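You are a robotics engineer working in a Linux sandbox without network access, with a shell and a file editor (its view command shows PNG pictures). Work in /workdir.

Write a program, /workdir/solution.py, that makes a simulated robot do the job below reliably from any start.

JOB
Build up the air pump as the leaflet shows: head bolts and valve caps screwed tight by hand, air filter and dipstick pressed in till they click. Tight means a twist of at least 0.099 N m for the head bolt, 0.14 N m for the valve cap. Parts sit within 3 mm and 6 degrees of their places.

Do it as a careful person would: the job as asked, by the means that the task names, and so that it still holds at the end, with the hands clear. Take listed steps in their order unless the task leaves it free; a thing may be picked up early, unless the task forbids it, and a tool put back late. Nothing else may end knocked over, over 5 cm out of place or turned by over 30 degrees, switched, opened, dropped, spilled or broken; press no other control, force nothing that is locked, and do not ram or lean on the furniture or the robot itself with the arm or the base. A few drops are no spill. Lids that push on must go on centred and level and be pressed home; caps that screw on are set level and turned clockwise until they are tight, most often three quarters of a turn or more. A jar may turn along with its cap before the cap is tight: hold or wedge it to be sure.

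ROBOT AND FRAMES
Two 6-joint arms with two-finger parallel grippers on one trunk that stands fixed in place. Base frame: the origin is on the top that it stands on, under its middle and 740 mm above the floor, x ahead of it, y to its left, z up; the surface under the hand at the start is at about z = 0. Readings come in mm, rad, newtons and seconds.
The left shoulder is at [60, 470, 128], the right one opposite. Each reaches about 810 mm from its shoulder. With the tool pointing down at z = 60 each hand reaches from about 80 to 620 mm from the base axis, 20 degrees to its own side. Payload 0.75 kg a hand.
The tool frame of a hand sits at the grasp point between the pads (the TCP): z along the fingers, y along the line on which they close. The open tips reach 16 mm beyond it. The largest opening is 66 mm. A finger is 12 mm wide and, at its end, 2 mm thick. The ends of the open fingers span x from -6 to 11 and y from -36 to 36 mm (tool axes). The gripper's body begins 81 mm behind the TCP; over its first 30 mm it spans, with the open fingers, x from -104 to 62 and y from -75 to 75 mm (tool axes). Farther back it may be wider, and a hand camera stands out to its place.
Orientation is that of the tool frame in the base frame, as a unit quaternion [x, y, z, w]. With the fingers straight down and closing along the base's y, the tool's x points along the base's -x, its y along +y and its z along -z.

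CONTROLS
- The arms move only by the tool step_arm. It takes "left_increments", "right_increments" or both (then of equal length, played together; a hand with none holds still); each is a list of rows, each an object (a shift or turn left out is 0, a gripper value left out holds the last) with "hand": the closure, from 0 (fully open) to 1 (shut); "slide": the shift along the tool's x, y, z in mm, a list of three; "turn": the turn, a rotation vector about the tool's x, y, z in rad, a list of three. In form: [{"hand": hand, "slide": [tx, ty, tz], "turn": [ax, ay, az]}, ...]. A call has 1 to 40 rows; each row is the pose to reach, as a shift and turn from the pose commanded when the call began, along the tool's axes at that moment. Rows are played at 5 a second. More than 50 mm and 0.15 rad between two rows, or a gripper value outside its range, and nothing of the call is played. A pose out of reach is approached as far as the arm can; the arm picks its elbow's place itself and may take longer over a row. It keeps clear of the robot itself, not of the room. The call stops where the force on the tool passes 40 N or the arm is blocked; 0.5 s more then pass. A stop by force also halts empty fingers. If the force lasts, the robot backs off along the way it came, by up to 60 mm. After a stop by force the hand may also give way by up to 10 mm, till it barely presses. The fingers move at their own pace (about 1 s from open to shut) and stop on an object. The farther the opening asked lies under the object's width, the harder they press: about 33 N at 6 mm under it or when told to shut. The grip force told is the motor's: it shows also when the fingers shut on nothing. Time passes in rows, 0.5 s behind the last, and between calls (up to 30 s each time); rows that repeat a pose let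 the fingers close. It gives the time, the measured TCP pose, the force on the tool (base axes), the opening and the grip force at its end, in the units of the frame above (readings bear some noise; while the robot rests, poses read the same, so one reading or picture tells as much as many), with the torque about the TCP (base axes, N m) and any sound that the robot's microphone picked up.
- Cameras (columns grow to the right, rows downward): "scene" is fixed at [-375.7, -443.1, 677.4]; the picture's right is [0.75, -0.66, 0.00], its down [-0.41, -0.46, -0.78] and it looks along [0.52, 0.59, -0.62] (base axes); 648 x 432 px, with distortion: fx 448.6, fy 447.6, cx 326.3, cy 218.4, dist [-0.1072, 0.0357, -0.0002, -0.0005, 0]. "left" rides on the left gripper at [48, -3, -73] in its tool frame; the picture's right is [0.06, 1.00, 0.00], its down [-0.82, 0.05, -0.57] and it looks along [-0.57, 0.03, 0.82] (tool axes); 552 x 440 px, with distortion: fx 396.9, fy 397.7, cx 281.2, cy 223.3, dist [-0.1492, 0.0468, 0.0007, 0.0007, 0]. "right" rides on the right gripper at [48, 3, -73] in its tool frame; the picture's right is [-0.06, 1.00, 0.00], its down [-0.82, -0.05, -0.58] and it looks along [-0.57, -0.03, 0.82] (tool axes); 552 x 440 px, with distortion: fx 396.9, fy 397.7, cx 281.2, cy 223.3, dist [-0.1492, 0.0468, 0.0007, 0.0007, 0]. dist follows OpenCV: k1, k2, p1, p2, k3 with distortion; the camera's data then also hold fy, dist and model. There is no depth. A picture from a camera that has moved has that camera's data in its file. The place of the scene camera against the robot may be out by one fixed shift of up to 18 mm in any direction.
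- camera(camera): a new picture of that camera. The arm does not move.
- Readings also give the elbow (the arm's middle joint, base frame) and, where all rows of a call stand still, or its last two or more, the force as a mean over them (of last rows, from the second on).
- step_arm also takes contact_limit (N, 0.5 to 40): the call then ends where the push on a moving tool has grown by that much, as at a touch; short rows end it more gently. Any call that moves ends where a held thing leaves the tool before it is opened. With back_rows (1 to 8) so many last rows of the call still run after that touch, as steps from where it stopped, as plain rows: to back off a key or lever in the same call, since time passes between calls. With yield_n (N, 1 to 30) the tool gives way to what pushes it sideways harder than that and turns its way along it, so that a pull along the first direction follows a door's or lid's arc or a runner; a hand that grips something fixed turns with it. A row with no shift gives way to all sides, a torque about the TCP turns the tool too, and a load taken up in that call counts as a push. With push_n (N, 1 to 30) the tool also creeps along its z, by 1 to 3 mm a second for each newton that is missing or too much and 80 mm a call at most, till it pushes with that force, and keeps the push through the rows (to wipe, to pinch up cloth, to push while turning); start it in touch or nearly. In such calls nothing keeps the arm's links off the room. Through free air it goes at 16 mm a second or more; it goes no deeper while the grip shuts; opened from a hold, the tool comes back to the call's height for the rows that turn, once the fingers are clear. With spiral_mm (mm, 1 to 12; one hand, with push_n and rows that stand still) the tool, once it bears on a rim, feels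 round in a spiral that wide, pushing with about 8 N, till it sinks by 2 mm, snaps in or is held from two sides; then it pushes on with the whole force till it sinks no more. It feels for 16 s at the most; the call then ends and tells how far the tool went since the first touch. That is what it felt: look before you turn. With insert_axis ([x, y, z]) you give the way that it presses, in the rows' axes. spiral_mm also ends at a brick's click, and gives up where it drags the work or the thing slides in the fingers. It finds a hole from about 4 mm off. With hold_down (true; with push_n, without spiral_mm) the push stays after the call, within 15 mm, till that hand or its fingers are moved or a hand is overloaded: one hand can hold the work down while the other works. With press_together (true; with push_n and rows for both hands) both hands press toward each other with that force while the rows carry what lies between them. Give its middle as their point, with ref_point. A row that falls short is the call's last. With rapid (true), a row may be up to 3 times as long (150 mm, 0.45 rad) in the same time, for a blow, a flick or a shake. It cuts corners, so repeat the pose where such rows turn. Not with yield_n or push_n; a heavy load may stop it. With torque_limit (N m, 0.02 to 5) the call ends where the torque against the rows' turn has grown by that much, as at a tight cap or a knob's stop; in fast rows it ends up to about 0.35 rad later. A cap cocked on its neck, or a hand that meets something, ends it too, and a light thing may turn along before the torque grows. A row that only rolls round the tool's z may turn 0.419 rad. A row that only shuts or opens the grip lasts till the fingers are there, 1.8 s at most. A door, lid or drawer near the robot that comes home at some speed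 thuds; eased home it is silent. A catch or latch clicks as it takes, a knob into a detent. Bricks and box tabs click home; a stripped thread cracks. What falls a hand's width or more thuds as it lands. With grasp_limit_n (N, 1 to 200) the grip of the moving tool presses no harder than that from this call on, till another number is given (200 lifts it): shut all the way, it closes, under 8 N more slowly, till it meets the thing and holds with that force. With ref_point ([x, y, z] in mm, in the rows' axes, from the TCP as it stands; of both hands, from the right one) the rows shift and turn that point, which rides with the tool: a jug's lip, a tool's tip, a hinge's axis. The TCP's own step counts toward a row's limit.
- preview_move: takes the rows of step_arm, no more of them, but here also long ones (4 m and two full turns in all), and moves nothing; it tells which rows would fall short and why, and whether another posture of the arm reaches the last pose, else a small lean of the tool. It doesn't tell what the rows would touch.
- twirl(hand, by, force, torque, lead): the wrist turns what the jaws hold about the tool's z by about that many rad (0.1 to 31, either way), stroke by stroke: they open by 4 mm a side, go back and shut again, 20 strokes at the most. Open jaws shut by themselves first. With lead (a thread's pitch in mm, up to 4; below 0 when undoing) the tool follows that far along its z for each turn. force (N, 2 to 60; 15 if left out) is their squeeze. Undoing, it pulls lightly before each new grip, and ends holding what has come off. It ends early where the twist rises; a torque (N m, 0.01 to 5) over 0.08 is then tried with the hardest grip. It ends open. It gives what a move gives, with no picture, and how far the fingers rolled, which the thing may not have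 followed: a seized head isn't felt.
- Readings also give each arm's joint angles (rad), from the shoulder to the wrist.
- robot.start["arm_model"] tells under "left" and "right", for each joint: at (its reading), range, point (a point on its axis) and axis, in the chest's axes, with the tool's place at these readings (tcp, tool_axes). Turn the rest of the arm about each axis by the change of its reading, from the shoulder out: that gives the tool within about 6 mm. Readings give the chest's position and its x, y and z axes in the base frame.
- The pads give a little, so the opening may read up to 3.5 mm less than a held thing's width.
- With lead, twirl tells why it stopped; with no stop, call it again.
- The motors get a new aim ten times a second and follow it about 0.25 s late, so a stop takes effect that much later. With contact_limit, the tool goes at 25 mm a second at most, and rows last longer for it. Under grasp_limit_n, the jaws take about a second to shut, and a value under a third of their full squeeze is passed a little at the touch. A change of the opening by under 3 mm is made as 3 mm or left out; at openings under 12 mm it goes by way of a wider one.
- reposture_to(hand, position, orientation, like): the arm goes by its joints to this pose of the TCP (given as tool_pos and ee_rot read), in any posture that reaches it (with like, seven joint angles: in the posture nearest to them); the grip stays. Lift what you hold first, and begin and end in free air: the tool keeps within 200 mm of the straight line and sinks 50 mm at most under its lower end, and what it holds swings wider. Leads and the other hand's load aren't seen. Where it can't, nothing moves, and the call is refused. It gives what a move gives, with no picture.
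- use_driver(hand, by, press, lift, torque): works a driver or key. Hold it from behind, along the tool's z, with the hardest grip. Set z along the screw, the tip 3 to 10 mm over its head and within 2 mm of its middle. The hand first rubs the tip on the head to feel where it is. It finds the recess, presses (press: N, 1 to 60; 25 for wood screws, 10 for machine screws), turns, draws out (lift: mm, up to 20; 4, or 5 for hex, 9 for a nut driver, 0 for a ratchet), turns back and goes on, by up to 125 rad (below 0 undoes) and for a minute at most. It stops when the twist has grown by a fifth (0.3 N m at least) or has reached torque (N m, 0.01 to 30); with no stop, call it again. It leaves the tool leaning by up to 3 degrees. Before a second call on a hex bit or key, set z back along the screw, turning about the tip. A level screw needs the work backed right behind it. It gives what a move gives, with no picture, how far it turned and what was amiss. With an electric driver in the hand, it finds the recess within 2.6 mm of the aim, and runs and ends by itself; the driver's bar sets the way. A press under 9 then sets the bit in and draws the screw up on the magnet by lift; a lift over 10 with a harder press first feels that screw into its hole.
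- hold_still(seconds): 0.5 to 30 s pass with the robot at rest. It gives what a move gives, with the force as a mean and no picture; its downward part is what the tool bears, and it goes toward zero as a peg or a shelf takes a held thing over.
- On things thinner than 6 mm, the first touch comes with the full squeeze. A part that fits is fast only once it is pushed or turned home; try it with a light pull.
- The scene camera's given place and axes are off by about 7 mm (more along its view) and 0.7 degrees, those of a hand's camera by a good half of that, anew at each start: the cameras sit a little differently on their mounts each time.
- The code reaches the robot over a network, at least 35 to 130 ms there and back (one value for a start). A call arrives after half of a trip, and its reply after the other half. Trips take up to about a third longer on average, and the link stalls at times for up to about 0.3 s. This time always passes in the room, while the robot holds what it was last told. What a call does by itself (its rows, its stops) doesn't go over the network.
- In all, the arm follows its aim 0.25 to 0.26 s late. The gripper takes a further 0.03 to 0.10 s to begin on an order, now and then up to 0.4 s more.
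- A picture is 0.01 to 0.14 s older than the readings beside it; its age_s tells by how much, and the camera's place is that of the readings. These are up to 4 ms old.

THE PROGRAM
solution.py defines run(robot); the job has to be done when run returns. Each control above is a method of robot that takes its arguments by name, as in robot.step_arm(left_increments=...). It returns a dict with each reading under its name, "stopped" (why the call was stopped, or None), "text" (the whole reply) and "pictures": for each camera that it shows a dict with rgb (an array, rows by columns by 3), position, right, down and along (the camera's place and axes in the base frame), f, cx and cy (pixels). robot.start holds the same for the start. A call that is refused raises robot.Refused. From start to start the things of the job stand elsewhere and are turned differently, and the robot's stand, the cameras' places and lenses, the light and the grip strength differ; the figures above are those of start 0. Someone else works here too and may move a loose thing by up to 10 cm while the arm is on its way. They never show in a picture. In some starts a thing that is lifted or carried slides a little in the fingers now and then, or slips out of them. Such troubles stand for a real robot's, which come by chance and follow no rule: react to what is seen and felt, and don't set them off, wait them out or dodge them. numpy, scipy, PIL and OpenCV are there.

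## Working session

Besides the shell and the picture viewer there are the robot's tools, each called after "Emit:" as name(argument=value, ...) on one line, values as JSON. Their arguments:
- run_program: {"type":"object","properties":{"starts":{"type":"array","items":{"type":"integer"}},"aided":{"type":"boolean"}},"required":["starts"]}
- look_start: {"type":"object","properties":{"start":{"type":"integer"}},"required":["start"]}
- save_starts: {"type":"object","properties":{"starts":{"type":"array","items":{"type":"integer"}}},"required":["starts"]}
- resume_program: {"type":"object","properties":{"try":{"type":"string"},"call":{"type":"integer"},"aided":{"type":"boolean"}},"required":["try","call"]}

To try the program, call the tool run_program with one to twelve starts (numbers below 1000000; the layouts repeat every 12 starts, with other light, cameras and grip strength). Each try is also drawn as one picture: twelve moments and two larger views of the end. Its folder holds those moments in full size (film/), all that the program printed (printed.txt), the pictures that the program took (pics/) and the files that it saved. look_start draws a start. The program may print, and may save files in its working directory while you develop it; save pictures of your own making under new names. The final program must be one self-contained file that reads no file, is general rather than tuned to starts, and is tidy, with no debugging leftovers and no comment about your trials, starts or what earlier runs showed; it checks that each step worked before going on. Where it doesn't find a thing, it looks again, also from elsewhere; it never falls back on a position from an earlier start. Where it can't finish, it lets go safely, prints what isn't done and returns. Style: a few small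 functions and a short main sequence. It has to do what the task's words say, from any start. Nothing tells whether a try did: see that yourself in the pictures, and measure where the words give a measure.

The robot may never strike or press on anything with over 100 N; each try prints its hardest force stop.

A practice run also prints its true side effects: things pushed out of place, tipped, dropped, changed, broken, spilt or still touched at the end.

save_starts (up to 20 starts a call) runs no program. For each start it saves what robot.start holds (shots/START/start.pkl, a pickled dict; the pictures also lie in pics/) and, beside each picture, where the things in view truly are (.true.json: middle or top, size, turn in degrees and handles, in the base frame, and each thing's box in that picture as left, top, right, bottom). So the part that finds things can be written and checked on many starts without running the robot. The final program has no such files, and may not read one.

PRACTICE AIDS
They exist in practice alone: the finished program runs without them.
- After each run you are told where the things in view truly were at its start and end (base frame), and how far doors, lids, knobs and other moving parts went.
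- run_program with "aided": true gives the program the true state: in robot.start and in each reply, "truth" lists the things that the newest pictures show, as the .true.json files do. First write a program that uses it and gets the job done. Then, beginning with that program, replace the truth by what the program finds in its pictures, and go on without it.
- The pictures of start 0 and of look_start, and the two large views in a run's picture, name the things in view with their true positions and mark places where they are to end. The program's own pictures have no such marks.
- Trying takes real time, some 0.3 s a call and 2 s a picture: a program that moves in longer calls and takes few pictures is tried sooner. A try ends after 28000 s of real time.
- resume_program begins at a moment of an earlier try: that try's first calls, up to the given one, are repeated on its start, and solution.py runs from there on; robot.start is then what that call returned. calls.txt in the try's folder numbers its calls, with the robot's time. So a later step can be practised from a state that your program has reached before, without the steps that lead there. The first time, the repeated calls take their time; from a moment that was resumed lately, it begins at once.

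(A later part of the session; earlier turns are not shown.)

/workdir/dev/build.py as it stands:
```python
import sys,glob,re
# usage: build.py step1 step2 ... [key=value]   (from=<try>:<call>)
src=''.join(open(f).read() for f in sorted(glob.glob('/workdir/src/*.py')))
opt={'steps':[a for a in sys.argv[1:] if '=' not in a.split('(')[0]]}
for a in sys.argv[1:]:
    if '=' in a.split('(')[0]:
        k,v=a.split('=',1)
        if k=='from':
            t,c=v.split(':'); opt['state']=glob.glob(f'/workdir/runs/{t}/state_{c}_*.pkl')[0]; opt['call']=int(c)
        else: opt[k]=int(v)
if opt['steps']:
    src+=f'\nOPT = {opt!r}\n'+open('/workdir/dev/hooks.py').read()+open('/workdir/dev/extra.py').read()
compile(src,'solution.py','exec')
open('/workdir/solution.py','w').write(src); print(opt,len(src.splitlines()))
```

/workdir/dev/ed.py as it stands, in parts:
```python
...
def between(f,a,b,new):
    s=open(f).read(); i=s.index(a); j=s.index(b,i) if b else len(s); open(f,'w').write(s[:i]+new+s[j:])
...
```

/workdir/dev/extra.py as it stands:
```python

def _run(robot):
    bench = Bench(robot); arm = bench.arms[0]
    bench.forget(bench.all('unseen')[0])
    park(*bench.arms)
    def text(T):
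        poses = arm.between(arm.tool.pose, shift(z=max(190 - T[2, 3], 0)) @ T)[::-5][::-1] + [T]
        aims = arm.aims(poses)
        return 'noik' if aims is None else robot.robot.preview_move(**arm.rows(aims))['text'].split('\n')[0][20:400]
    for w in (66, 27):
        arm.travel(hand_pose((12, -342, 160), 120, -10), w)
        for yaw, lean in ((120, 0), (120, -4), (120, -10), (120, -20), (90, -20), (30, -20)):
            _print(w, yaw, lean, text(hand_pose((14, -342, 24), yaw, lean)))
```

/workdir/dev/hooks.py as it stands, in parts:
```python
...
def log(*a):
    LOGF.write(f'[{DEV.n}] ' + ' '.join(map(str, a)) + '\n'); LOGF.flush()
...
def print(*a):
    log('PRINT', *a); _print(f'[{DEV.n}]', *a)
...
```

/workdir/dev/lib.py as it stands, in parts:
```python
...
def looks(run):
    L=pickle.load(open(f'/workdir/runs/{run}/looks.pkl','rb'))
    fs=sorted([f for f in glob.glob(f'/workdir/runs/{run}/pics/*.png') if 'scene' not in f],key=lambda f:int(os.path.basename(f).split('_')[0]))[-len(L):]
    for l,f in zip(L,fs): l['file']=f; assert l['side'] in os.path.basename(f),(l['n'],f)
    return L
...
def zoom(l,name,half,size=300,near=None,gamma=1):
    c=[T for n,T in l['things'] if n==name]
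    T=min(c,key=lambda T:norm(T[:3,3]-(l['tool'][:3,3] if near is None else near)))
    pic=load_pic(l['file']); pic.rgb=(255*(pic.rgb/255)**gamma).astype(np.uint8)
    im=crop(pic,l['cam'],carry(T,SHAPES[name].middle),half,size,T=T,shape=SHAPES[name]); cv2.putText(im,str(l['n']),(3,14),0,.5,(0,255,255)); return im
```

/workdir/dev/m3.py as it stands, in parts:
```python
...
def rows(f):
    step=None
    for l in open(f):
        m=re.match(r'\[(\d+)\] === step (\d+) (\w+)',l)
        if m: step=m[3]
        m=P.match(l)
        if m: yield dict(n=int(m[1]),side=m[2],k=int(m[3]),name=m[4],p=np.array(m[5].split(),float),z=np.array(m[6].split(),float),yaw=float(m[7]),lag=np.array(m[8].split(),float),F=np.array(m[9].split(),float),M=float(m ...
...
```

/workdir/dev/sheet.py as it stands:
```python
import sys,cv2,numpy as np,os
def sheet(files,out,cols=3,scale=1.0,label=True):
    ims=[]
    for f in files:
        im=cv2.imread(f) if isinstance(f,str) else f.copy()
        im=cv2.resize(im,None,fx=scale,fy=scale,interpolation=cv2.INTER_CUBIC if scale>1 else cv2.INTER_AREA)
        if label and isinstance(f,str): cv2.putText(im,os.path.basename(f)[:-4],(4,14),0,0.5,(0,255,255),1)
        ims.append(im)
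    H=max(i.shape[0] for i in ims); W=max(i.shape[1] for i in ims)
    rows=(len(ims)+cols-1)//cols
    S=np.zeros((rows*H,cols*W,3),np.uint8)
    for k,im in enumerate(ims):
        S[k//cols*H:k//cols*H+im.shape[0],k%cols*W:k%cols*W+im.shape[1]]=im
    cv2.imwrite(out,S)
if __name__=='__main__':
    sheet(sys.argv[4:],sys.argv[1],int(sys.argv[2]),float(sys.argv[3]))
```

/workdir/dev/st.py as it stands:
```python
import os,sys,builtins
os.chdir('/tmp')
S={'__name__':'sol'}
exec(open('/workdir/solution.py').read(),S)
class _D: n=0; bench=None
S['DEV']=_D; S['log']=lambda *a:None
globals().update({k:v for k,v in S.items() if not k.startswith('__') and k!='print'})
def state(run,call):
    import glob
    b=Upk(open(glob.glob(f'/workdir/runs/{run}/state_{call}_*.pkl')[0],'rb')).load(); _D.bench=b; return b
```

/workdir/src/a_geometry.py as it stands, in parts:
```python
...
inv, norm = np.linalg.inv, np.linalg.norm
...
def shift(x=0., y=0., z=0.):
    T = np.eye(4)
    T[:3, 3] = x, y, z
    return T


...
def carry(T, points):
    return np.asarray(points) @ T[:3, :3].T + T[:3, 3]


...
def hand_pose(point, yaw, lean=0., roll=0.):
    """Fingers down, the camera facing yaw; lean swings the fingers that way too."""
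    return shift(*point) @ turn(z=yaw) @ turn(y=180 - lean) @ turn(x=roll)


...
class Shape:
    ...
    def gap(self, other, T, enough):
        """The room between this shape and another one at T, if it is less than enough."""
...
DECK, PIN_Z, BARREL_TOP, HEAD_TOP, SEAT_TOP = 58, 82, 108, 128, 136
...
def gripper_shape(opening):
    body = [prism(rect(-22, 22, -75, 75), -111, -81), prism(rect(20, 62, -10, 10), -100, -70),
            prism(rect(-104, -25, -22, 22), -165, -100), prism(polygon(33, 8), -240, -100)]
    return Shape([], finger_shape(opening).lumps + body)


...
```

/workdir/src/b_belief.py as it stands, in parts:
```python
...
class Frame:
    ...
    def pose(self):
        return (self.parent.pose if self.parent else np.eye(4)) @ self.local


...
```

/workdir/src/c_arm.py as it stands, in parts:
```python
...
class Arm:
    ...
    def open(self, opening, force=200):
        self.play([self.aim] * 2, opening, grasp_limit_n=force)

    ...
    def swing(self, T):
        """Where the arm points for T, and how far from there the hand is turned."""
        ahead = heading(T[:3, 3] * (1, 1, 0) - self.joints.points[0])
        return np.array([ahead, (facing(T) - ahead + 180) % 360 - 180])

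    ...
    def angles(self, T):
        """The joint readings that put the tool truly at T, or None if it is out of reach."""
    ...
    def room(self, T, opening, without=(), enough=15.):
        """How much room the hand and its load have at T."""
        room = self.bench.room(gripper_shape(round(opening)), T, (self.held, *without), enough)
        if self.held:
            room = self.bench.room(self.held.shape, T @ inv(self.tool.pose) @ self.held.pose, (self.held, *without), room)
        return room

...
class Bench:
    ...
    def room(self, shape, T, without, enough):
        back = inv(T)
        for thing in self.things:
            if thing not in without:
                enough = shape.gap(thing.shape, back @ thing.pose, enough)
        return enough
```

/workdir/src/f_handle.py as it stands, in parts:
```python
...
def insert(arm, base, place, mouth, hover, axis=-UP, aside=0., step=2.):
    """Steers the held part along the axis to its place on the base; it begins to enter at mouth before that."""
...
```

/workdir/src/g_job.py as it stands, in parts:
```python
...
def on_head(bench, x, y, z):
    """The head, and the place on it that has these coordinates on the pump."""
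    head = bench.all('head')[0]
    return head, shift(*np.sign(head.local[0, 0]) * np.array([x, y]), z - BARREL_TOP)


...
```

```bash
cd /workdir; echo > dev/extra.py; python3 dev/build.py all; ls runs/030_start5/state_* | tail -2; cat > dev/t27.py <<'EOF'
exec(open('/workdir/dev/st.py').read())
import glob
b=state('030_start5',int(sorted(glob.glob('/workdir/runs/030_start5/state_*_14.pkl'))[0].split('_')[-2])); arm=b.arms[0]
P=b.pump.pose
start=hand_pose(carry(P,(-200.7,-166,53)),120,10); 
head,place=on_head(b,0,-48,SEAT_TOP+25+13+3)
goal=hand_pose((head.pose@place)[:3,3],120,10)
print(start[:3,3],goal[:3,3],arm.swing(start),arm.swing(goal))
ends = [(arm.room(T, 14), T[:3, 3]) for T in (start, goal)]; print(ends)
for height, detour in itertools.chain([(0, 0)], itertools.product((110, 160, 210, 260, 300), (0, .5))):
    stops = [start] + [shift(z=max(height - T[2, 3], 0)) @ T for T in (start, goal)] + [goal]
    if detour:
        middle = arm.between(*stops[1:3]); middle = middle[len(middle) // 2]
        stops.insert(2, shift(detour * (150 - middle[0, 3])) @ middle)
    poses = [T for a, c in zip(stops, stops[1:]) if not np.allclose(a, c) for T in arm.between(a, c)] or [goal]
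    r=[arm.room(T,14) for T in poses]; k=int(np.argmin(r))
    who=min(b.things,key=lambda t:gripper_shape(14).gap(t.shape,inv(poses[k])@t.pose,15)).name
    print(height,detour,f'{r[k]:.1f}',poses[k][:3,3],who,sum(arm.angles(T) is None for T in poses))
EOF
python3 dev/t27.py; L(){ awk -F'[][]' -v a=$2 -v b=$3 '$2>=a && $2<=b' runs/030_start$1/log.txt | grep -v "track on\|track loose [^pvc]" | cut -c1-160; }; L 2 926 950
```

```text
{'steps': ['all']} 1617
runs/030_start5/state_870_10.pkl
runs/030_start5/state_973_11.pkl
[ -52.60 -111.50   53.42] [150.22   2.36 176.85] [107.44  12.56] [79.18 40.82]
[(np.float64(13.108904062773576), array([ -52.60, -111.50,   53.42])), (np.float64(15.0), array([150.22,   2.36, 176.85]))]
0 0 -18.1 [ -8.80 -86.91  80.07] mast 0
110 0 -11.1 [-27.10 -97.19 118.41] mast 0
110 0.5 -6.5 [-13.07 -95.55 119.36] mast 0
160 0 -3.8 [-22.90 -94.83 162.47] mast 0
160 0.5 -1.8 [ -36.83 -104.66  161.01] mast 0
210 0 2.6 [ -52.60 -111.50  170.85] mast 0
210 0.5 2.6 [ -52.60 -111.50  170.85] mast 0
260 0 2.6 [ -52.60 -111.50  171.41] mast 0
260 0.5 2.6 [ -52.60 -111.50  171.41] mast 0
300 0 2.7 [ -52.60 -111.50  191.57] mast 0
300 0.5 2.7 [ -52.60 -111.50  191.57] mast 0
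[926] l 1 tcp [ 22.67  23.87 151.99] z [-0.48 -0.54] yaw 53 lag [ 0.70  0.71 -2.20] F [ 0.00 -1.00  6.00] M -0.03 w 13.0 26.4
[927] l 1 tcp [ 22.77  23.87 151.99] z [-0.49 -0.55] yaw 52 lag [ 0.65  0.69 -2.20] F [0.00 0.00 5.00] M -0.02 w 12.9 27.4
[928] l 1 tcp [ 22.77  23.88 151.98] z [-0.36 -0.60] yaw 50 lag [ 0.70  0.66 -2.20] F [-1.00  4.00  3.00] M 0.02 w 12.7 27.1
[929] l 1 tcp [ 22.77  23.77 151.89] z [-0.67 -0.49] yaw 48 lag [ 0.75  0.74 -2.10] F [-0.00  4.00  2.00] M -0.03 w 12.5 27.4
[930] l 1 tcp [ 22.87  23.68 151.89] z [-0.47 -0.40] yaw 47 lag [ 0.70  0.81 -2.10] F [-2.00  5.00  2.00] M -0.08 w 12.1 27.2
[931] l 1 tcp [ 22.87  23.68 151.79] z [-0.44 -0.50] yaw 45 lag [ 0.74  0.79 -2.00] F [-0.00  2.00  1.00] M -0.04 w 12.2 26.9
[932] l 1 tcp [ 22.87  23.68 151.79] z [-0.49 -0.40] yaw 44 lag [ 0.78  0.76 -2.00] F [-1.00  2.00  4.00] M 0.01 w 12.1 26.9
[933] l 1 tcp [ 22.87  23.58 151.79] z [-0.49 -0.40] yaw 43 lag [ 0.83  0.83 -2.00] F [-0.00  2.00  4.00] M 0.03 w 12.1 26.9
[934] l 1 tcp [ 22.87  23.57 151.79] z [-0.61 -0.44] yaw 42 lag [ 0.87  0.81 -2.00] F [-1.00  2.00  4.00] M 0.13 w 12.0 27.2
[935] l 1 tcp [ 22.87  23.57 151.79] z [-0.58 -0.54] yaw 41 lag [ 0.91  0.78 -2.00] F [-1.00  2.00  4.00] M 0.20 w 12.1 27.0
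[936] l 1 tcp [ 22.86  23.57 151.79] z [-0.62 -0.43] yaw 40 lag [0.00 0.00 0.00] F [ 0.00 -2.00 -3.00] M -0.02 w 12.1 27.1
[937] l 2 tcp [ 22.76  23.87 152.09] z [-0.66 -0.33] yaw 41 lag [ 0.10 -0.30 -0.30] F [ 0.00  1.00 -2.00] M -0.00 w 23.1 0.2
[938] l 2 tcp [ 22.76  23.28 152.28] z [-0.52 -0.57] yaw 81 lag [ 0.10  0.30 -0.50] F [ 1.00 -4.00 -1.00] M 0.04 w 23.1 0.0
[939]   track loose crankcase 0.57 moved [ 0.22 -0.43 -0.17] at [154.87  50.10   0.02] r[ 0.13 -0.22 -0.49]
[940] l 1 tcp [ 22.53  24.37 152.02] z [-0.38 -0.14] yaw 82 lag [-0.13 -2.05  1.03] F [-1.00  4.00 -1.00] M 0.03 w 23.1 0.1
[941] l 1 tcp [ 21.85  23.37 151.61] z [-0.38 -0.14] yaw 81 lag [ 0.27 -2.70  2.25] F [-1.00  5.00 -1.00] M 0.01 w 23.1 0.0
[942] l 1 tcp [ 22.07  21.47 152.40] z [-0.38 -0.14] yaw 81 lag [ 0.25 -1.75  2.55] F [-2.00  5.00 -2.00] M -0.03 w 23.1 0.1
[943] l 2 tcp [ 21.47  21.16 152.20] z [-0.20  0.01] yaw 82 lag [ 0.85 -1.45  2.75] F [-2.00  3.00  1.00] M 0.06 w 13.8 9.9
[944] TEXT step_arm {'torque_limit': 0.08} stopped in row 11 (left hand): the held thing left the tool; the commanded pose is now the measured one
[944] l 32 tcp [ 13.88  22.06 152.14] z [-0.74  0.96] yaw -19 lag [0.00 0.00 0.00] F [ 0.00 -1.00  2.00] M -0.01 w 0.0 21.2
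[945] l 1 tcp [ 13.88  22.06 152.04] z [-0.74  0.96] yaw -19 lag [0.00 0.00 0.10] F [ 0.00 -1.00  0.00] M 0.02 w 0.0 21.6
[946] l 2 tcp [ 14.08  21.56 151.93] z [-0.66  0.72] yaw -19 lag [-0.20  0.50  0.20] F [ 0.00 -3.00  0.00] M 0.02 w 23.0 0.1
[947] l 5 tcp [  7.61  19.41 152.02] z [-0.70  0.62] yaw 75 lag [6.30 2.60 0.10] F [ 1.00 -5.00  1.00] M -0.58 w 25.1 5.6
[948]   track loose crankcase 0.08 moved [0.00 0.00 0.00] at [154.93  50.15   0.02] r[ 0.14 -0.22 -0.42]
[948]   track loose crankcase 0.21 moved [0.00 0.00 0.00] at [154.93  50.15   0.02] r[ 0.14 -0.22 -0.42]
[948] PRINT screw_bolt: the pump is not where it was
[949] r 1 tcp [  75.68 -454.33  257.15] z [-0.84  2.76] yaw 30 lag [1.60 2.50 0.70] F [3.00 0.00 3.00] M 0.01 w 66.0 0.1
[950] l 1 tcp [  8.91  19.23 152.21] z [-0.54  0.60] yaw 75 lag [-0.42 -0.23  0.12] F [-2.00  6.00  2.00] M -0.12 w 23.6 1.8
```

```bash
cd /workdir; L(){ awk -F'[][]' -v a=$2 -v b=$3 '$2>=a && $2<=b' runs/030_start$1/log.txt | grep -v "track on [bhp][aei][rs]\|track on head [0-9]\|track loose [^pvc]" | cut -c1-160; }; L 2 905 925 | awk '!/track on head bolt/ || /at \[ *2[0-9.]* *2/'; cat > dev/m4.py <<'EOF'
exec(open('/workdir/dev/m3.py').read().split("if __name__")[0])
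# per screw step: the strokes
for f in sorted(glob.glob(f'/workdir/runs/{sys.argv[1]}*/log.txt')):
    R=[r for r in rows(f) if r['step']==sys.argv[2]]; out=[]; cur=[]
    for a,b in zip(R,R[1:]):
        if b['k'] in(14,32) or (b['k']>4 and 5<b['g']<16 ): 
            cur.append(f"{'s' if b['k']==32 else ''}{(a['yaw']-b['yaw'])%360:.0f}"+('!' if b['w']<3 else ''))
        elif b['k']==1 and b['g']>18 and a['g']>18 and b['w']>3 and b['name']=='tcp':
            if not cur or not isinstance(cur[-1],list): cur.append([])
            cur[-1].append(b['M'])
        if b['k']==6 and b['p'][2]-a['p'][2]>25: out.append(cur); cur=[]
    print(f.split('/')[-2])
    for c in out: print('   ',' '.join(x if isinstance(x,str) else f'T{len(x)}[{" ".join(f"{100*m:.0f}" for m in x[-5:])}]' for x in c))
EOF
python3 dev/m4.py 030 screw_bolt
```

```text
[905] l 2 tcp [ 22.22  24.89 152.80] z [-0.33 -0.27] yaw 81 lag [ 1.16 -0.87  3.03] F [ 0.00 -4.00 -0.00] M 0.03 w 13.6 26.9
[906] l 1 tcp [ 22.12  24.89 152.80] z [-0.25 -0.35] yaw 81 lag [0.10 0.00 0.00] F [ 1.00 -3.00  9.00] M -0.02 w 13.6 26.8
[907] l 4 tcp [ 22.12  24.89 152.79] z [-0.18 -0.44] yaw 81 lag [ 0.10  0.00 -3.00] F [-0.00 -2.00 13.00] M 0.01 w 13.6 27.1
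[908] l 1 tcp [ 22.12  24.89 152.79] z [-0.11 -0.53] yaw 81 lag [ 0.18 -0.01 -3.00] F [-1.00 -2.00 11.00] M 0.13 w 13.6 26.5
[909] l 1 tcp [ 22.12  24.69 152.59] z [-0.12 -0.53] yaw 80 lag [ 0.25  0.18 -2.80] F [ 0.00 -1.00 11.00] M 0.15 w 13.8 27.2
[910] l 1 tcp [ 22.22  24.69 152.49] z [-0.13 -0.54] yaw 78 lag [ 0.22  0.18 -2.70] F [-0.00 -1.00  9.00] M 0.15 w 13.8 26.9
[911] l 1 tcp [ 22.21  24.68 152.49] z [-0.14 -0.54] yaw 77 lag [ 0.30  0.17 -2.70] F [-1.00  4.00  8.00] M 0.11 w 13.8 26.6
[912] l 1 tcp [ 22.31  24.68 152.39] z [-0.16 -0.55] yaw 75 lag [ 0.27  0.16 -2.60] F [-2.00  4.00  5.00] M 0.11 w 13.8 26.5
[913] l 1 tcp [ 22.30  24.58 152.29] z [-0.33 -0.53] yaw 73 lag [ 0.34  0.24 -2.50] F [-1.00  4.00  7.00] M 0.16 w 13.8 26.7
[914] l 1 tcp [ 22.40  24.58 152.29] z [-0.34 -0.53] yaw 72 lag [ 0.31  0.23 -2.50] F [0.00 2.00 6.00] M 0.11 w 13.8 27.3
[915] l 1 tcp [ 22.40  24.58 152.19] z [-0.19 -0.56] yaw 70 lag [ 0.37  0.21 -2.40] F [0.00 1.00 7.00] M 0.12 w 13.8 27.8
[916] l 1 tcp [ 22.39  24.48 152.18] z [-0.20 -0.57] yaw 69 lag [ 0.44  0.30 -2.40] F [-0.00  0.00  6.00] M 0.11 w 13.8 26.6
[917] l 1 tcp [ 22.39  24.28 152.18] z [-0.22 -0.57] yaw 67 lag [ 0.51  0.48 -2.40] F [-2.00  3.00  5.00] M 0.05 w 13.8 26.6
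[918] l 1 tcp [ 22.39  24.18 152.18] z [-0.26 -0.73] yaw 66 lag [ 0.57  0.57 -2.40] F [-0.00  3.00  5.00] M 0.06 w 13.8 27.2
[919] l 1 tcp [ 22.49  24.07 152.28] z [-0.28 -0.73] yaw 64 lag [ 0.53  0.65 -2.50] F [-1.00  2.00  3.00] M 0.05 w 13.6 26.8
[920] l 1 tcp [ 22.59  24.08 152.18] z [-0.30 -0.74] yaw 62 lag [ 0.48  0.64 -2.40] F [-0.00  1.00  4.00] M 0.05 w 13.6 27.0
[921] l 1 tcp [ 22.58  24.07 152.19] z [-0.36 -0.64] yaw 61 lag [ 0.54  0.62 -2.40] F [-2.00  4.00  2.00] M 0.03 w 13.5 26.6
[922] l 1 tcp [ 22.68  23.97 152.09] z [-0.58 -0.75] yaw 59 lag [ 0.49  0.70 -2.30] F [-2.00  3.00  2.00] M 0.06 w 13.4 26.7
[923] l 1 tcp [ 22.68  23.97 152.09] z [-0.55 -0.60] yaw 58 lag [ 0.55  0.68 -2.30] F [-2.00  4.00  3.00] M 0.08 w 13.3 26.9
[924] l 1 tcp [ 22.68  23.97 152.09] z [-0.36 -0.49] yaw 56 lag [ 0.60  0.65 -2.30] F [-0.00  2.00  2.00] M 0.04 w 13.2 26.8
[925] l 1 tcp [ 22.68  23.87 152.09] z [-0.37 -0.49] yaw 55 lag [ 0.65  0.73 -2.30] F [ 0.00 -0.00  5.00] M -0.03 w 13.1 27.0
030_start0
    310 51 309 52 309 51 310 52 310 51 s309 51 s310 51 s83 T20[11 16 15 23 -4]
    310 51 310 52 310 51 309 51 310 52 309 51 s309 51 s75 T13[6 15 14 23 -8]
    310 51 310 51 310 51 310 51 310 51 310 52 s310 51 s114 T5[10 20 25 26 6]
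    310 51 309 52 310 52 310 50 309 51 310 51 s309 52 s123 T6[6 13 19 21 -7]
030_start1
    309 51 310 52 310 51 309 51 309 51 s309 51 s310 51 s24 T20[10 17 17 21 -3]
    310 51 310 51 310 50 309 50 310 51 309 51 s309 51 s73 T11[11 16 16 21 -2]
    310 51 309 51 309 51 310 52 310 51 309 51 s310 51 s82 T16[15 17 16 20 -1]
    310 50 310 51 309 51 309 52 309 50 310 51 s309 51 s79 T17[13 18 17 26 -10]
030_start10
030_start11
    310 51 310 51 309 52 309 51 308 51 s310 51 s310 51 s72 T11[14 12 22 16 -6]
    310 50 309 51 309 50 309 50 309 50 s311 51 s310 52 s75 T13[10 13 19 17 -0]
    309 51 309 51 309 51 309 51 310 51 s309 51 s310 50 s69 T10[9 13 16 20 -6]
    309 51 309 51 309 51 309 51 309 51 309 51 s309 51 s87 T20[9 13 16 20 -5]
030_start2
    309 51 309 51 309 51 309 51 309 51 309 51 s309 51 s98 T30[1 3 13 20 -2] s101! 266 s10 T9[2 13 16 24 1]
    310 51 309 51 310 50 310 50 310 50 310 51 s310 50 s65 T7[9 13 17 21 -4]
    309 52 310 51 310 51 310 51 310 50 310 50 s310 51 s48 T5[3 17 16 23 -1]
    309 51 309 51 309 51 310 50 309 51 309 51 s309 51 s32 T26[8 13 18 21 2]
030_start3
    309 51 309 51 309 51 309 51 309 51 310 51 s309 51 s42 T10[12 17 14 18 -5]
    309 51 309 51 310 51 310 51 309 51 310 51 s309 51 s34 T27[13 14 17 19 -5]
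    309 51 309 51 309 51 309 50 310 51 310 51 s309 51 s45 T5[1 15 18 17 0]
    310 51 309 51 310 50 310 52 310 50 310 50 s310 50 s65 T7[8 12 19 19 -3]
030_start4
030_start5
    310 50 309 51 309 51 309 51 309 51 310 50 s309 51 s44 T5[-4 19 21 22 -5]
    310 50 310 50 309 51 310 51 310 51 309 51 s310 50 s34 T27[12 14 18 19 -5]
    310 50 309 51 310 50 310 51 309 51 310 50 s309 51 s29 T23[13 16 17 24 -3]
    309 51 309 51 309 50 310 51 310 51 309 51 s310 51 s87 T22[5 14 17 21 -4]
030_start6
    310 50 310 51 309 52 309 52 310 50 310 51 s310 50 s146 T20[13 15 15 20 -3]
    310 50 310 51 309 51 309 50 310 51 310 51 s310 51 s83 T18[12 16 13 21 -8]
    310 50 309 50 310 50 309 51 310 51 309 52 309 51 s113 T5[2 16 17 21 6]
    309 51 309 51 309 51 310 50 310 50 309 51 s310 51 s89 T19[12 18 15 17 1]
030_start7
    309 52 309 51 309 52 309 51 309 51 s309 51 s309 50 s27 T21[3 15 14 22 -5]
    309 51 309 51 309 51 309 50 309 50 309 51 s309 50 s60 T5[3 19 18 19 -1]
    310 50 309 51 309 51 309 51 309 51 309 51 s310 51 s84 T17[11 14 18 21 -3]
    310 51 309 51 310 50 310 52 309 51 s309 52 s310 52 s63 T6[4 14 17 23 -8]
030_start8
    309 51 309 51 309 51 309 51 309 51 s310 51 s309 51 s43 T5[1 20 19 23 0]
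    309 51 309 51 309 50 310 51 309 51 s310 50 s310 50 s28 T23[11 13 19 16 1]
    329 310 51 309 51 309 51 309 51 309 51 309 51 s310 50 s80 T17[13 14 20 23 3]
    334 310 51 309 52 309 51 310 50 309 51 s310 51 s310 51 s120 T5[0 15 18 18 -1]
030_start9
    309 50 310 51 309 51 309 52 311 50 309 51 s309 51 s121 T5[6 17 19 22 7]
    309 51 310 50 310 51 309 51 309 51 309 51 s310 51 s35 T26[5 15 14 18 6]
    309 51 309 51 309 51 309 50 310 50 310 51 s310 51 s78 T16[8 12 20 23 1]
    310 51 310 50 309 51 310 51 310 50 310 51 s309 51 s70 T6[12 17 16 19 -3]
```

```bash
cd /workdir; python3 dev/m4.py 030 screw_cap | grep -v "^030_start\(10\|11\|4\|5\|8\)"; L(){ awk -F'[][]' -v a=$2 -v b=$3 '$2>=a && $2<=b' runs/030_start$1/log.txt | grep -v "track on [bhp]\|track loose [^pvc]" | cut -c1-160; }; L 8 1632 1662 | grep -v "track on valve spr\|loose crank"
```

```text
030_start0
    309 51 310 51 s310 51 s151 T9[17 19 22 24 5]
    310 51 309 51 310 52 s160 T13[18 20 21 27 -4]
030_start1
    310 51 309 51 s310 51 s162 T10[19 21 24 25 2]
    310 50 310 50 s310 51 s157 T14[18 22 20 27 0]
030_start2
    309 50 310 51 310 51 s152 T7[17 20 22 24 -7]
    309 50 309 51 s309 51 s155 T8[15 20 21 24 5]
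030_start3
    309 51 309 51 s309 51 s161 T8[16 24 22 20 -1]
    309 51 309 52 s309 51 s177 T8[16 17 23 23 7]
030_start6
    309 51 310 51 309 52 s156 T9[11 21 18 25 3]
    309 52 310 51 s309 51 s156 T6[14 21 23 20 6]
030_start7
    309 51 311 51 s309 50 s146 T6[16 20 19 24 4]
    309 51 310 52 309 51 s167 T12[18 20 24 29 5]
030_start9
    309 51 310 51 310 51 s168 T8[20 18 23 24 -1]
    310 51 310 51 s309 51 s151 T8[17 24 22 20 9]
[1634] CHOICE right ['15.0/-3/0', '15.0/-3/0', '8.7/11/0', '15.0/11/0']
[1636] r 4 tcp [ -37.13 -270.76   82.98] z [-0.08 -0.54] yaw 75 lag [-0.28  1.11 -0.04] F [1.00 4.00 1.00] M 0.02 w 66.0 0.1
[1637]   track loose valve cap 0.71 moved [ 0.32 -0.03 -0.02] at [ 113.55 -222.37   -0.15] r[-0.00 -0.01 -0.00]
[1639] r 3 tcp [ -38.15 -269.58   53.75] z [0.21 0.17] yaw 75 lag [ 0.56 -0.03 -0.90] F [1.00 0.00 1.00] M -0.02 w 66.0 0.1
[1640]   track loose valve cap 0.62 moved [-0.19 -0.05  0.09] at [ 113.54 -222.37   -0.14] r[-0.00 -0.01 -0.00]
[1641] r 2 tcp [ -38.62 -269.13   52.95] z [-0.03  0.28] yaw 75 lag [ 1.16 -0.43 -0.20] F [0.00 1.00 3.00] M 0.06 w 38.1 0.1
[1642] r 3 tcp [ -38.28 -268.55   44.66] z [-0.07  0.13] yaw 75 lag [ 0.11 -0.76 -1.70] F [0.00 0.00 3.00] M -0.00 w 38.1 0.2
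[1643] r 3 tcp [ -38.23 -268.26   37.95] z [-0.09  0.13] yaw 75 lag [ 0.31 -1.56 -1.71] F [-0.00  0.00  3.00] M -0.01 w 38.1 0.0
[1644] r 3 tcp [ -38.56 -269.18   33.55] z [-0.10  0.13] yaw 75 lag [ 0.88 -1.33 -1.34] F [0.00 1.00 2.00] M -0.02 w 38.1 0.0
[1645] r 3 tcp [ -37.80 -270.18   30.28] z [-0.14 -0.03] yaw 75 lag [ 0.54 -0.46 -1.04] F [0.00 0.00 2.00] M -0.00 w 38.1 0.1
[1646] r 3 tcp [ -38.01 -270.59   28.08] z [-0.14 -0.03] yaw 75 lag [ 0.75  0.13 -1.43] F [1.00 0.00 2.00] M -0.00 w 38.1 0.0
[1647]   track loose valve cap 0.63 moved [ 0.11 -0.12 -0.07] at [ 113.55 -222.38   -0.15] r[-0.00 -0.00 -0.00]
[1648] r 2 tcp [ -37.69 -270.27   27.64] z [0.15 0.02] yaw 75 lag [ 0.20 -0.10 -0.18] F [-0.00  1.00  8.00] M -0.03 w 28.2 28.1
[1649] r 3 valve cap [ -38.44 -274.54    7.09] z [0.02 0.41] yaw 75 lag [0.20 1.30 2.90] F [ 0.00  0.00 -5.00] M 0.05 w 28.2 28.5
[1650] r 3 valve cap [ -38.30 -274.33   16.00] z [0.17 0.39] yaw 75 lag [0.00 1.73 3.13] F [ 0.00  0.00 -4.00] M 0.03 w 28.2 27.6
[1651] r 3 valve cap [ -38.06 -273.36   21.64] z [0.12 0.07] yaw 75 lag [-0.20  1.44  2.99] F [ 0.00  0.00 -5.00] M 0.04 w 28.2 27.8
[1652] r 3 valve cap [ -38.12 -273.76   25.75] z [0.11 0.07] yaw 75 lag [-0.14  1.87  2.89] F [-0.00 -0.00 -4.00] M 0.00 w 28.2 27.8
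[1653] TEXT step_arm {} stopped in row 3 (right hand): the held thing left the tool; the commanded pose is now the measured one
[1653] r 3 valve cap [ -38.46 -272.68   30.52] z [ 0.08 -0.09] yaw 75 lag [0.00 0.00 0.00] F [1.00 0.00 0.00] M -0.04 w 0.0 22.1
[1656] r 17 valve cap [  1.88 -48.37 161.83] z [0.15 0.91] yaw 89 lag [-1.54 -0.24  6.31] F [-1.00 -7.00 -3.00] M 0.01 w 0.0 21.4
[1657] PRINT set_cap: the valve cap has slipped
[1658] r 1 valve cap [  2.14 -47.68 157.91] z [0.23 1.32] yaw 89 lag [ 0.62 -0.35  3.97] F [-0.00 -5.00 -2.00] M 0.00 w 0.0 21.6
[1659] l 1 tcp [ 69.85 350.24 255.63] z [-0.31 -0.91] yaw -30 lag [ 1.70 -0.40  2.80] F [ 2.00 -1.00  2.00] M -0.02 w 66.0 0.0
[1662] r 6 tcp [  -4.81 -118.97  221.07] z [ -0.12 -19.77] yaw 90 lag [-1.69 -0.66  3.28] F [2.00 7.00 2.00] M -0.00 w 66.0 0.0
```

```bash
cd /workdir; python3 - <<'EOF'
exec(open('/workdir/dev/lib.py').read())
ims=[];last=None
for l in looks('030_start8'):
    if 1657<l['n']<1800:
        t=[o for o in l['truth'] if o['name']=='valve cap' and o['centre'][2]<60]
        if t and t!=last: print(l['n'],t); last=t
        c=[T for n,T in l['things'] if n=='valve cap' and T[2,3]<60]
        if c and norm(c[0][:3,3]-l['cam'][:3,3])<230 and len(ims)<4: ims.append(zoom(l,'valve cap',30,280,near=np.array([116,-221,0])))
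for l in looks('030_start8'):
    if l['n'] in (1637,1640,1647) or 1625<l['n']<1634: ims.append(zoom(l,'valve cap',30,280,near=np.array([116,-221,0])))
sheet(ims,'/workdir/v/s.png',4)
EOF
L(){ awk -F'[][]' -v a=$2 -v b=$3 '$2>=a && $2<=b' runs/030_start$1/log.txt | grep -v "track on [bhpva]\|track loose" | cut -c1-160; }; L 3 1712 1746; grep "SITS dips\|TRUTH dips" runs/030_start*/log.txt | cut -c6-160
```

```text
1663 [{'name': 'valve cap', 'centre': [167.0, -243.0, 11.0], 'size': [29.0, 29.0, 22.0], 'yaw': -119.0, 'tilt': 180, 'foot_top_z': [0.0, 22.0]}]
[1712] l 1 dipstick [-47.33   0.40  38.97] z [ 0.02 -0.35] yaw -10 lag [-0.52  0.01  0.39] F [-0.00 -0.00  1.00] M -0.01 w 17.6 33.3
[1713]   track held dipstick 0.68 moved [ 0.03  0.04 -0.05] at [19.15  0.59 43.27] r[ -77.27 -136.66   18.11]
[1714] l 1 dipstick [-46.70   0.46  37.62] z [-0.03 -0.14] yaw -10 lag [-0.37 -0.40  2.07] F [-0.00 -4.00 -2.00] M 0.00 w 17.6 32.8
[1715] l 1 dipstick [-46.82  -0.66  40.11] z [-0.00  0.11] yaw -10 lag [-0.45  0.19  1.24] F [ 0.00 -1.00 -2.00] M 0.01 w 17.6 33.1
[1716] l 3 dipstick [-47.02  -1.17  39.71] z [0.01 0.24] yaw -9 lag [ 0.20  0.54 -1.60] F [-1.00  1.00  1.00] M 0.00 w 17.6 33.1
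[1717] l 3 dipstick [-47.01  -0.28  38.22] z [-0.01  0.02] yaw -9 lag [ 0.20  0.25 -2.10] F [-0.00 -0.00  2.00] M 0.00 w 17.6 32.6
[1718] l 3 dipstick [-47.21  -0.06  35.62] z [0.10 0.01] yaw -9 lag [ 0.30  0.04 -1.50] F [-0.00 -1.00  1.00] M 0.02 w 17.6 33.3
[1719] l 3 dipstick [-47.20  -0.36  33.83] z [0.10 0.01] yaw -9 lag [ 0.27  0.34 -1.70] F [ 0.00 -1.00  3.00] M 0.02 w 17.6 33.0
[1720] l 3 dipstick [-47.31  -0.26  32.13] z [0.10 0.01] yaw -9 lag [ 0.34  0.25 -2.00] F [ 0.00 -1.00  2.00] M -0.00 w 17.6 32.9
[1721] l 3 dipstick [-47.31   0.25  29.34] z [0.10 0.01] yaw -9 lag [ 0.35 -0.25 -1.20] F [ 1.00 -0.00  2.00] M -0.02 w 17.6 33.4
[1722] l 3 dipstick [-47.21  -0.14  27.34] z [0.10 0.01] yaw -9 lag [ 0.26  0.11 -1.20] F [-1.00  1.00  2.00] M 0.04 w 17.6 33.1
[1723] l 3 dipstick [-47.32  -0.26  25.94] z [ 0.12 -0.08] yaw -9 lag [ 0.32  0.30 -1.80] F [-0.00  0.00  2.00] M 0.03 w 17.6 32.8
[1724] l 3 dipstick [-47.10   0.56  23.46] z [ 0.09 -0.10] yaw -9 lag [ 0.13 -0.47 -1.30] F [ 1.00 -2.00  2.00] M 0.02 w 17.6 33.1
[1725] l 3 dipstick [-47.01  -0.26  20.98] z [-0.26 -0.21] yaw -10 lag [ 0.31  0.26 -0.81] F [-1.00 -1.00  2.00] M 0.02 w 17.6 32.9
[1726] l 3 dipstick [-47.10  -0.64  19.38] z [-0.39 -0.11] yaw -10 lag [ 0.59  0.62 -1.20] F [ 0.00 -1.00  1.00] M 0.04 w 17.6 33.0
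[1727] l 3 dipstick [-47.14   0.20  16.08] z [-0.12  0.09] yaw -10 lag [ 0.52 -0.12  0.10] F [-0.00 -1.00  2.00] M -0.02 w 17.6 32.0
[1728] l 3 dipstick [-47.14  -0.10  15.58] z [0.01 0.21] yaw -10 lag [ 0.46  0.05 -1.40] F [-0.00 -1.00  1.00] M 0.00 w 17.6 33.3
[1729] l 3 dipstick [-46.95  -0.48  14.08] z [0.02 0.33] yaw -10 lag [ 0.25  0.27 -1.90] F [-1.00  1.00  2.00] M 0.00 w 17.6 32.9
[1730] l 3 dipstick [-46.85  -0.48  13.39] z [-0.09  0.31] yaw -10 lag [ 0.25  0.30 -3.20] F [0.00 4.00 4.00] M -0.04 w 17.6 33.2
[1731] l 3 dipstick [-46.94  -0.47  13.29] z [0.01 0.19] yaw -10 lag [ 0.28  0.43 -5.09] F [-1.00  4.00  9.00] M -0.03 w 17.6 32.9
[1732] l 3 dipstick [-46.94  -0.47  13.29] z [0.01 0.19] yaw -10 lag [ 0.27  0.50 -7.09] F [-1.00  6.00 12.00] M -0.05 w 17.6 33.6
[1733] l 1 dipstick [-46.92  -0.31  14.29] z [-0.01 -0.01] yaw -10 lag [ 0.00  0.00 -1.00] F [ 0.00  2.00 -3.00] M -0.04 w 17.6 32.0
[1734]   track held dipstick 0.69 moved [ 0.08  0.02 -0.01] at [19.08  0.63 43.31] r[ -77.27 -136.76   18.11]
[1735] l 4 dipstick [-46.91  -0.24  13.17] z [-0.19  0.29] yaw -9 lag [-0.05 -0.14 -1.88] F [-0.00  2.00  6.00] M -0.01 w 17.6 32.8
[1736] l 4 dipstick [-46.92  -0.21  13.08] z [-0.30  0.25] yaw -10 lag [-0.00  0.00 -4.78] F [-1.00  5.00 12.00] M -0.04 w 17.6 33.3
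[1737] l 4 dipstick [-46.63  -0.47  12.90] z [-0.65  0.41] yaw -10 lag [-0.05  0.23 -7.58] F [-2.00  6.00 18.00] M -0.05 w 17.6 33.2
[1738] l 4 dipstick [-46.23  -0.87  12.71] z [-0.77  0.53] yaw -10 lag [ -0.57   0.81 -10.38] F [-3.00  9.00 22.00] M -0.10 w 17.6 33.0
[1739] l 4 dipstick [-45.96  -0.95  11.62] z [-0.86  0.74] yaw -10 lag [ -1.23   1.24 -12.28] F [-2.00  8.00 23.00] M -0.10 w 17.6 33.4
[1740] l 4 dipstick [-45.67  -0.96  10.82] z [-0.85  0.87] yaw -10 lag [ -2.15   1.71 -14.48] F [-1.00 10.00 24.00] M -0.15 w 17.6 32.7
[1741] l 4 dipstick [-45.39  -1.27   9.43] z [-0.95  1.02] yaw -10 lag [ -3.14   2.50 -16.08] F [-2.00 11.00 28.00] M -0.15 w 17.6 33.1
[1742] l 4 dipstick [-45.21  -1.39   9.37] z [-1.41  1.13] yaw -10 lag [ -3.90   3.28 -18.98] F [-3.00 13.00 34.00] M -0.15 w 17.6 32.7
[1743] TEXT step_arm {} stops so far: 1, the hardest at 43 N | stopped in row 4 (left hand): the force on the tool passed its limit at 43 N (the readings are fr
[1743] l 4 dipstick [-45.01  -1.47   9.69] z [-1.65  1.22] yaw -11 lag [0.00 0.00 0.00] F [1.00 1.00 1.00] M -0.01 w 17.6 32.6
[1744] l 1 dipstick [-45.01  -1.47   9.79] z [-1.65  1.22] yaw -11 lag [ 0.00  0.00 -0.10] F [1.00 1.00 0.00] M -0.01 w 17.6 32.9
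[1744] PRINT fit_dipstick: the dipstick does not click in
[1745] r 1 tcp [  76.37 -451.04  259.51] z [-1.15  1.71] yaw 30 lag [ 0.90  1.70 -2.10] F [1.00 1.00 1.00] M -0.03 w 65.9 0.0
[1746] l 1 dipstick [-45.01  -1.47   9.79] z [-1.65  1.22] yaw -11 lag [0.00 0.00 0.00] F [-0.00 -0.00 -0.00] M -0.00 w 17.6 33.9
030_start0/log.txt:[1896] SITS dipstick True [-0.03  0.07  0.31] 0.1
030_start0/log.txt:[1896] TRUTH dipstick [([108.0, 53.0, 34.0], -41.0, 0, [12.0, 55.0])]
030_start1/log.txt:[2047] SITS dipstick True [-0.19  0.00  0.34] 0.4
030_start1/log.txt:[2047] TRUTH dipstick [([108.0, 50.0, 34.0], -41.0, 0, [12.0, 55.0])]
030_start2/log.txt:[1983] SITS dipstick True [-1.80  0.11  1.22] 0.8
030_start2/log.txt:[1983] TRUTH dipstick [([132.0, 22.0, 34.0], 0.0, 0, [12.0, 55.0])]
030_start3/log.txt:[1840] SITS dipstick True [-0.20  0.02  0.13] 0.2
030_start3/log.txt:[1840] TRUTH dipstick [([107.0, 50.0, 34.0], -27.0, 0, [12.0, 55.0])]
030_start6/log.txt:[2008] SITS dipstick True [-0.19  0.02  0.27] 0.0
030_start6/log.txt:[2008] TRUTH dipstick [([109.0, 49.0, 34.0], -41.0, 0, [12.0, 55.0])]
030_start7/log.txt:[1931] SITS dipstick True [-1.68 -0.26  1.63] 0.7
030_start7/log.txt:[1931] TRUTH dipstick [([109.0, 50.0, 34.0], -54.0, 0, [12.0, 55.0])]
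030_start9/log.txt:[1933] SITS dipstick False [-1.69  0.75  3.49] 1.1
030_start9/log.txt:[1933] TRUTH dipstick [([108.0, 51.0, 34.0], -42.0, 0, [12.0, 55.0])]
030_start9/log.txt:[2070] SITS dipstick False [-2.05 -0.24  3.46] 0.8
030_start9/log.txt:[2070] TRUTH dipstick [([106.0, 55.0, 34.0], -46.0, 0, [12.0, 55.0])]
030_start9/log.txt:[2239] SITS dipstick False [-1.45  0.33  3.17] 0.8
030_start9/log.txt:[2239] TRUTH dipstick [([105.0, 60.0, 34.0], -53.0, 0, [12.0, 55.0])]
030_start9/log.txt:[2318] SITS dipstick True [-1.72  0.44  1.69] 0.3
030_start9/log.txt:[2318] TRUTH dipstick [([104.0, 64.0, 34.0], -60.0, 0, [12.0, 55.0])]
```

View /workdir/v/s.png

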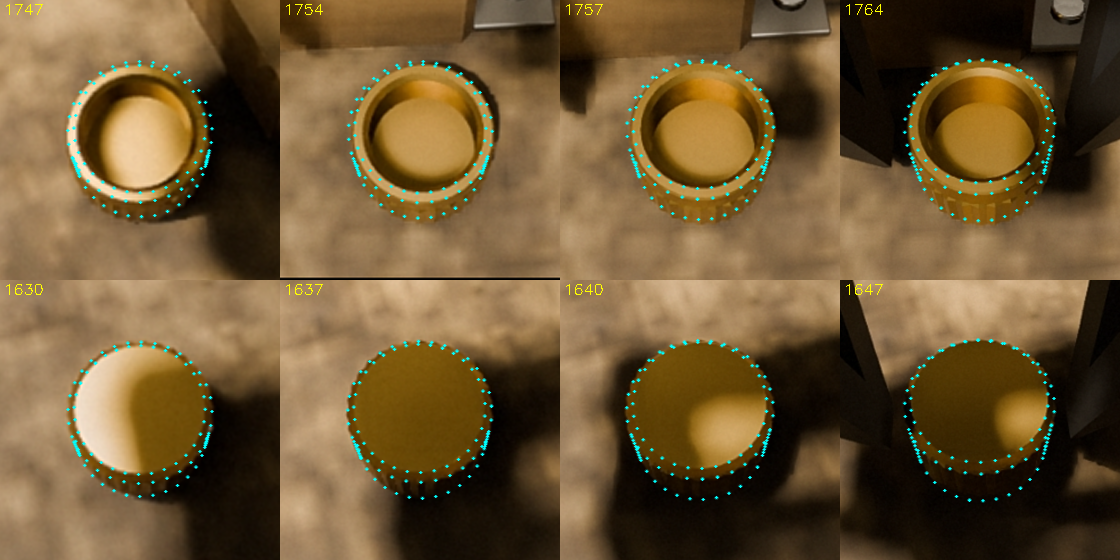

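```bash
cd /workdir; for s in 0 1 2 3 6 7 9; do grep -B2 -A1 "heard" runs/030_start$s/log.txt | grep -v "TEXT\|track\|^--" | awk 'NR%3!=1' | sed 's/ z \[[^]]*\]//; s/ yaw [-0-9]*//' | cut -c1-120 | paste - - | cut -c1-230 | grep "filter\|dips"; done; grep -h "SITS valve cap\|TRUTH valve cap" runs/030_start7/log.txt | head -4 | cut -c1-200;  grep -h "SITS" runs/030_start*/log.txt | python3 -c "
import sys,re,collections,numpy as np
np.set_printoptions(precision=1,suppress=True)
D=collections.defaultdict(list)
for l in sys.stdin:
    m=re.match(r'\[\d+\] SITS (.*) (True|False|None) \[(.*)\] (\S+)',l); D[m[1]].append(np.r_[np.array(m[3].split(),float),float(m[4])])
for k,v in D.items(): v=np.array(v); print(k,len(v),'mean',v.mean(0),'sd',v.std(0),'max',abs(v).max(0))
"
```

```text
[1822] l 4 air filter [  0.71  -1.97 118.89] lag [ -2.94   2.57 -20.19] F [ 2.00 -2.00 16.00] M 0.03 w 42.6 32.7	[1823] l 4 air filter [  1.28  -2.47 118.58] lag [ -3.72   3.48 -22.89] F [ 2.00 -3.00 18.00] M -0.10 w 42.6 33.2
[1888] l 3 dipstick [-46.82  -0.11  12.94] lag [ 0.43 -0.75 -6.50] F [-4.00  9.00 20.00] M -0.13 w 17.7 33.0	[1889] l 3 dipstick [-46.70   0.31  11.85] lag [ 0.41 -1.28 -7.40] F [-2.00 11.00 22.00] M -0.08 w 17.7 33.1
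[1968] l 4 air filter [  0.03  -1.38 118.91] lag [  1.69   3.86 -17.68] F [ 0.00 -5.00 15.00] M -0.00 w 42.5 33.4	[1969] l 4 air filter [  0.29  -1.87 118.50] lag [  1.71   5.00 -20.28] F [ 1.00 -3.00 18.00] M 0.01 w 42.5 33.2
[2041] l 4 dipstick [-46.02  -0.28  13.48] lag [ -1.65   0.39 -12.04] F [-1.00  9.00 21.00] M -0.12 w 17.8 32.6	[2042] l 4 dipstick [-46.32  -0.20  12.38] lag [ -1.94   0.36 -13.94] F [-3.00 11.00 24.00] M -0.09 w 17.8 32.9
[1903] l 4 air filter [ -0.58  -1.10 118.58] lag [  0.40   3.37 -20.03] F [ 2.00 -4.00 16.00] M -0.01 w 42.6 26.4	[1904] l 4 air filter [ -0.61  -2.25 118.07] lag [ -0.04   5.01 -22.53] F [ 0.00 -6.00 18.00] M 0.02 w 42.6 27.0
[1977] l 4 dipstick [-47.18  -0.57  13.11] lag [  0.22   0.84 -14.34] F [-3.00  5.00 23.00] M -0.07 w 17.8 26.9	[1978] l 4 dipstick [-47.23  -0.62  11.91] lag [  0.23   1.08 -16.14] F [-2.00  4.00 22.00] M -0.01 w 17.8 26.7
[1665] l 4 air filter [  0.37  -1.85 119.32] lag [ -2.60   3.69 -20.46] F [ 1.00 -4.00 15.00] M -0.01 w 42.4 33.1	[1666] l 4 air filter [  0.51  -2.70 118.42] lag [ -2.92   5.00 -22.56] F [ 2.00 -5.00 18.00] M -0.03 w 42.4 33.0
[1834] l 4 dipstick [-46.51  -0.64  13.03] lag [ -0.64   1.39 -11.52] F [-2.00  8.00 23.00] M -0.07 w 17.4 32.9	[1835] l 4 dipstick [-46.13  -0.64  11.74] lag [ -1.24   1.67 -13.22] F [-3.00 10.00 25.00] M -0.06 w 17.4 32.8
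[1889] l 4 air filter [  0.01  -0.52 119.49] lag [  0.62  -1.50 -11.49] F [-1.00  5.00 17.00] M 0.01 w 42.5 31.2	[1890] l 4 air filter [  0.10  -0.41 118.23] lag [  0.60  -1.73 -13.19] F [ 0.00  2.00 19.00] M -0.02 w 42.5 31.1
[2002] l 4 dipstick [-45.97  -1.20  12.01] lag [ -1.09   2.33 -13.43] F [-2.00 11.00 23.00] M -0.08 w 17.8 31.4	[2003] l 4 dipstick [-46.03  -1.00  10.21] lag [ -1.50   2.85 -14.63] F [-3.00 10.00 28.00] M -0.12 w 17.8 30.8
[1857] l 4 air filter [ -0.03  -1.45 119.19] lag [  1.49   1.67 -14.47] F [ 1.00 -2.00 14.00] M 0.04 w 42.4 33.1	[1858] l 4 air filter [  0.21  -1.80 118.40] lag [  1.33   2.49 -16.67] F [ 0.00 -0.00 15.00] M -0.02 w 42.4 33.3
[1925] l 4 dipstick [-46.93  -0.89  13.57] lag [ 0.64  1.43 -8.78] F [-4.00  8.00 19.00] M -0.06 w 17.3 33.3	[1926] l 4 dipstick [-47.04  -0.75  12.58] lag [  0.80   1.56 -10.78] F [-4.00 10.00 22.00] M -0.11 w 17.3 33.2
[1845] l 4 air filter [  0.60  -2.14 119.48] lag [  0.50   2.06 -20.40] F [ 1.00 -3.00 18.00] M -0.00 w 42.2 28.2	[1846] l 4 air filter [  0.46  -2.32 118.70] lag [  0.59   2.92 -22.60] F [ 2.00 -3.00 20.00] M 0.01 w 42.2 28.6
[1919] l 4 dipstick [-46.81   0.15  13.59] lag [-0.19 -0.33 -5.76] F [-2.00  6.00 15.00] M -0.05 w 17.8 28.5	[1920] l 4 dipstick [-46.99   0.33  12.60] lag [-0.10 -0.72 -7.76] F [-1.00  8.00 17.00] M -0.01 w 17.8 29.1
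[2016] l 3 dipstick [-48.16   2.57  15.22] lag [ 0.40 -1.30  9.70] F [  1.00  -5.00 -18.00] M -0.02 w 17.8 29.1	[2017] l 3 dipstick [-47.33   1.76  31.46] lag [ 0.03 -1.24  3.50] F [ 0.00  0.00 -4.00] M -0.01 w 17.7 28.8
[2053] l 3 dipstick [-48.40  -0.76  14.13] lag [ 6.27 -0.97 -5.40] F [-4.00  7.00 16.00] M -0.07 w 17.7 29.1	[2054] l 3 dipstick [-48.79  -0.38  13.21] lag [ 7.29 -1.13 -6.49] F [-7.00 14.00 18.00] M -0.02 w 17.7 29.2
[2187] l 3 dipstick [-49.85   4.33  16.06] lag [ 1.40 -3.20  9.70] F [  1.00  -2.00 -20.00] M -0.07 w 17.7 29.0	[2188] l 3 dipstick [-47.50   0.41  32.53] lag [ 0.43 -1.49  3.40] F [-0.00  1.00 -4.00] M -0.02 w 17.6 28.9
[2222] l 3 dipstick [-47.86  -0.45  14.14] lag [ 2.35 -0.46 -6.01] F [-2.00  8.00 14.00] M -0.04 w 17.6 29.2	[2223] l 3 dipstick [-47.80   0.06  12.74] lag [ 2.72 -1.01 -6.60] F [-4.00  7.00 15.00] M -0.06 w 17.6 28.9
[2274] l 3 dipstick [-48.79   3.48  15.26] lag [ 1.00 -2.20  9.70] F [  1.00  -4.00 -17.00] M -0.01 w 17.6 28.6	[2275] l 3 dipstick [-47.79   2.40  30.52] lag [ 0.95 -2.28  4.50] F [ 0.00  2.00 -4.00] M -0.06 w 17.6 29.4
[2312] l 4 dipstick [-46.53  -0.67  13.33] lag [-0.35  0.94 -8.38] F [-3.00  7.00 19.00] M -0.05 w 17.6 28.8	[2313] l 4 dipstick [-46.51  -0.39  12.43] lag [ -0.59   1.07 -10.48] F [-4.00 12.00 24.00] M -0.01 w 17.6 29.1
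[1415] SITS valve cap True [-0.11  0.52  0.21] 0.6
[1415] TRUTH valve cap [([155.0, 98.0, 145.0], -40.0, 0, [134.0, 156.0])]
[1492] SITS valve cap False [0.24 1.85 0.78] 5.8
[1492] TRUTH valve cap [([155.0, 98.0, 145.0], -40.0, 0, [134.0, 156.0]), ([156.0, 5.0, 145.0], -63.0, 7, [132.0, 158.0])]
piston 11 mean [ 0.  -0.   0.3  0.2] sd [0.4 0.3 0.2 0.1] max [0.5 0.4 0.8 0.3]
piston pin 10 mean [-0.3  0.1  0.1  1.3] sd [0.5 0.3 0.4 1.3] max [1.3 0.8 1.  3.6]
barrel 10 mean [ 0.  -0.1  0.   0.2] sd [0.2 0.2 0.1 0.1] max [0.2 0.4 0.3 0.4]
head 10 mean [ 0.1 -0.1 -0.   0.1] sd [0.3 0.2 0.1 0.1] max [0.5 0.4 0.2 0.2]
head bolt 80 mean [-0.  -0.   0.   0.2] sd [0.1 0.2 0.3 0.1] max [0.7 1.  1.8 0.6]
valve spring 17 mean [-0.   0.2  0.1  0.5] sd [0.3 0.3 0.2 0.2] max [0.6 0.8 0.4 0.8]
valve cap 30 mean [0.  0.2 0.  0.6] sd [0.4 0.4 0.4 1.2] max [1.8 1.9 1.  5.8]
air filter 7 mean [-0.  -0.3  0.1  0.2] sd [0.1 0.1 0.1 0.1] max [0.1 0.4 0.2 0.3]
dipstick 10 mean [-1.1  0.1  1.6  0.5] sd [0.8 0.3 1.3 0.3] max [2.  0.8 3.5 1.1]
```

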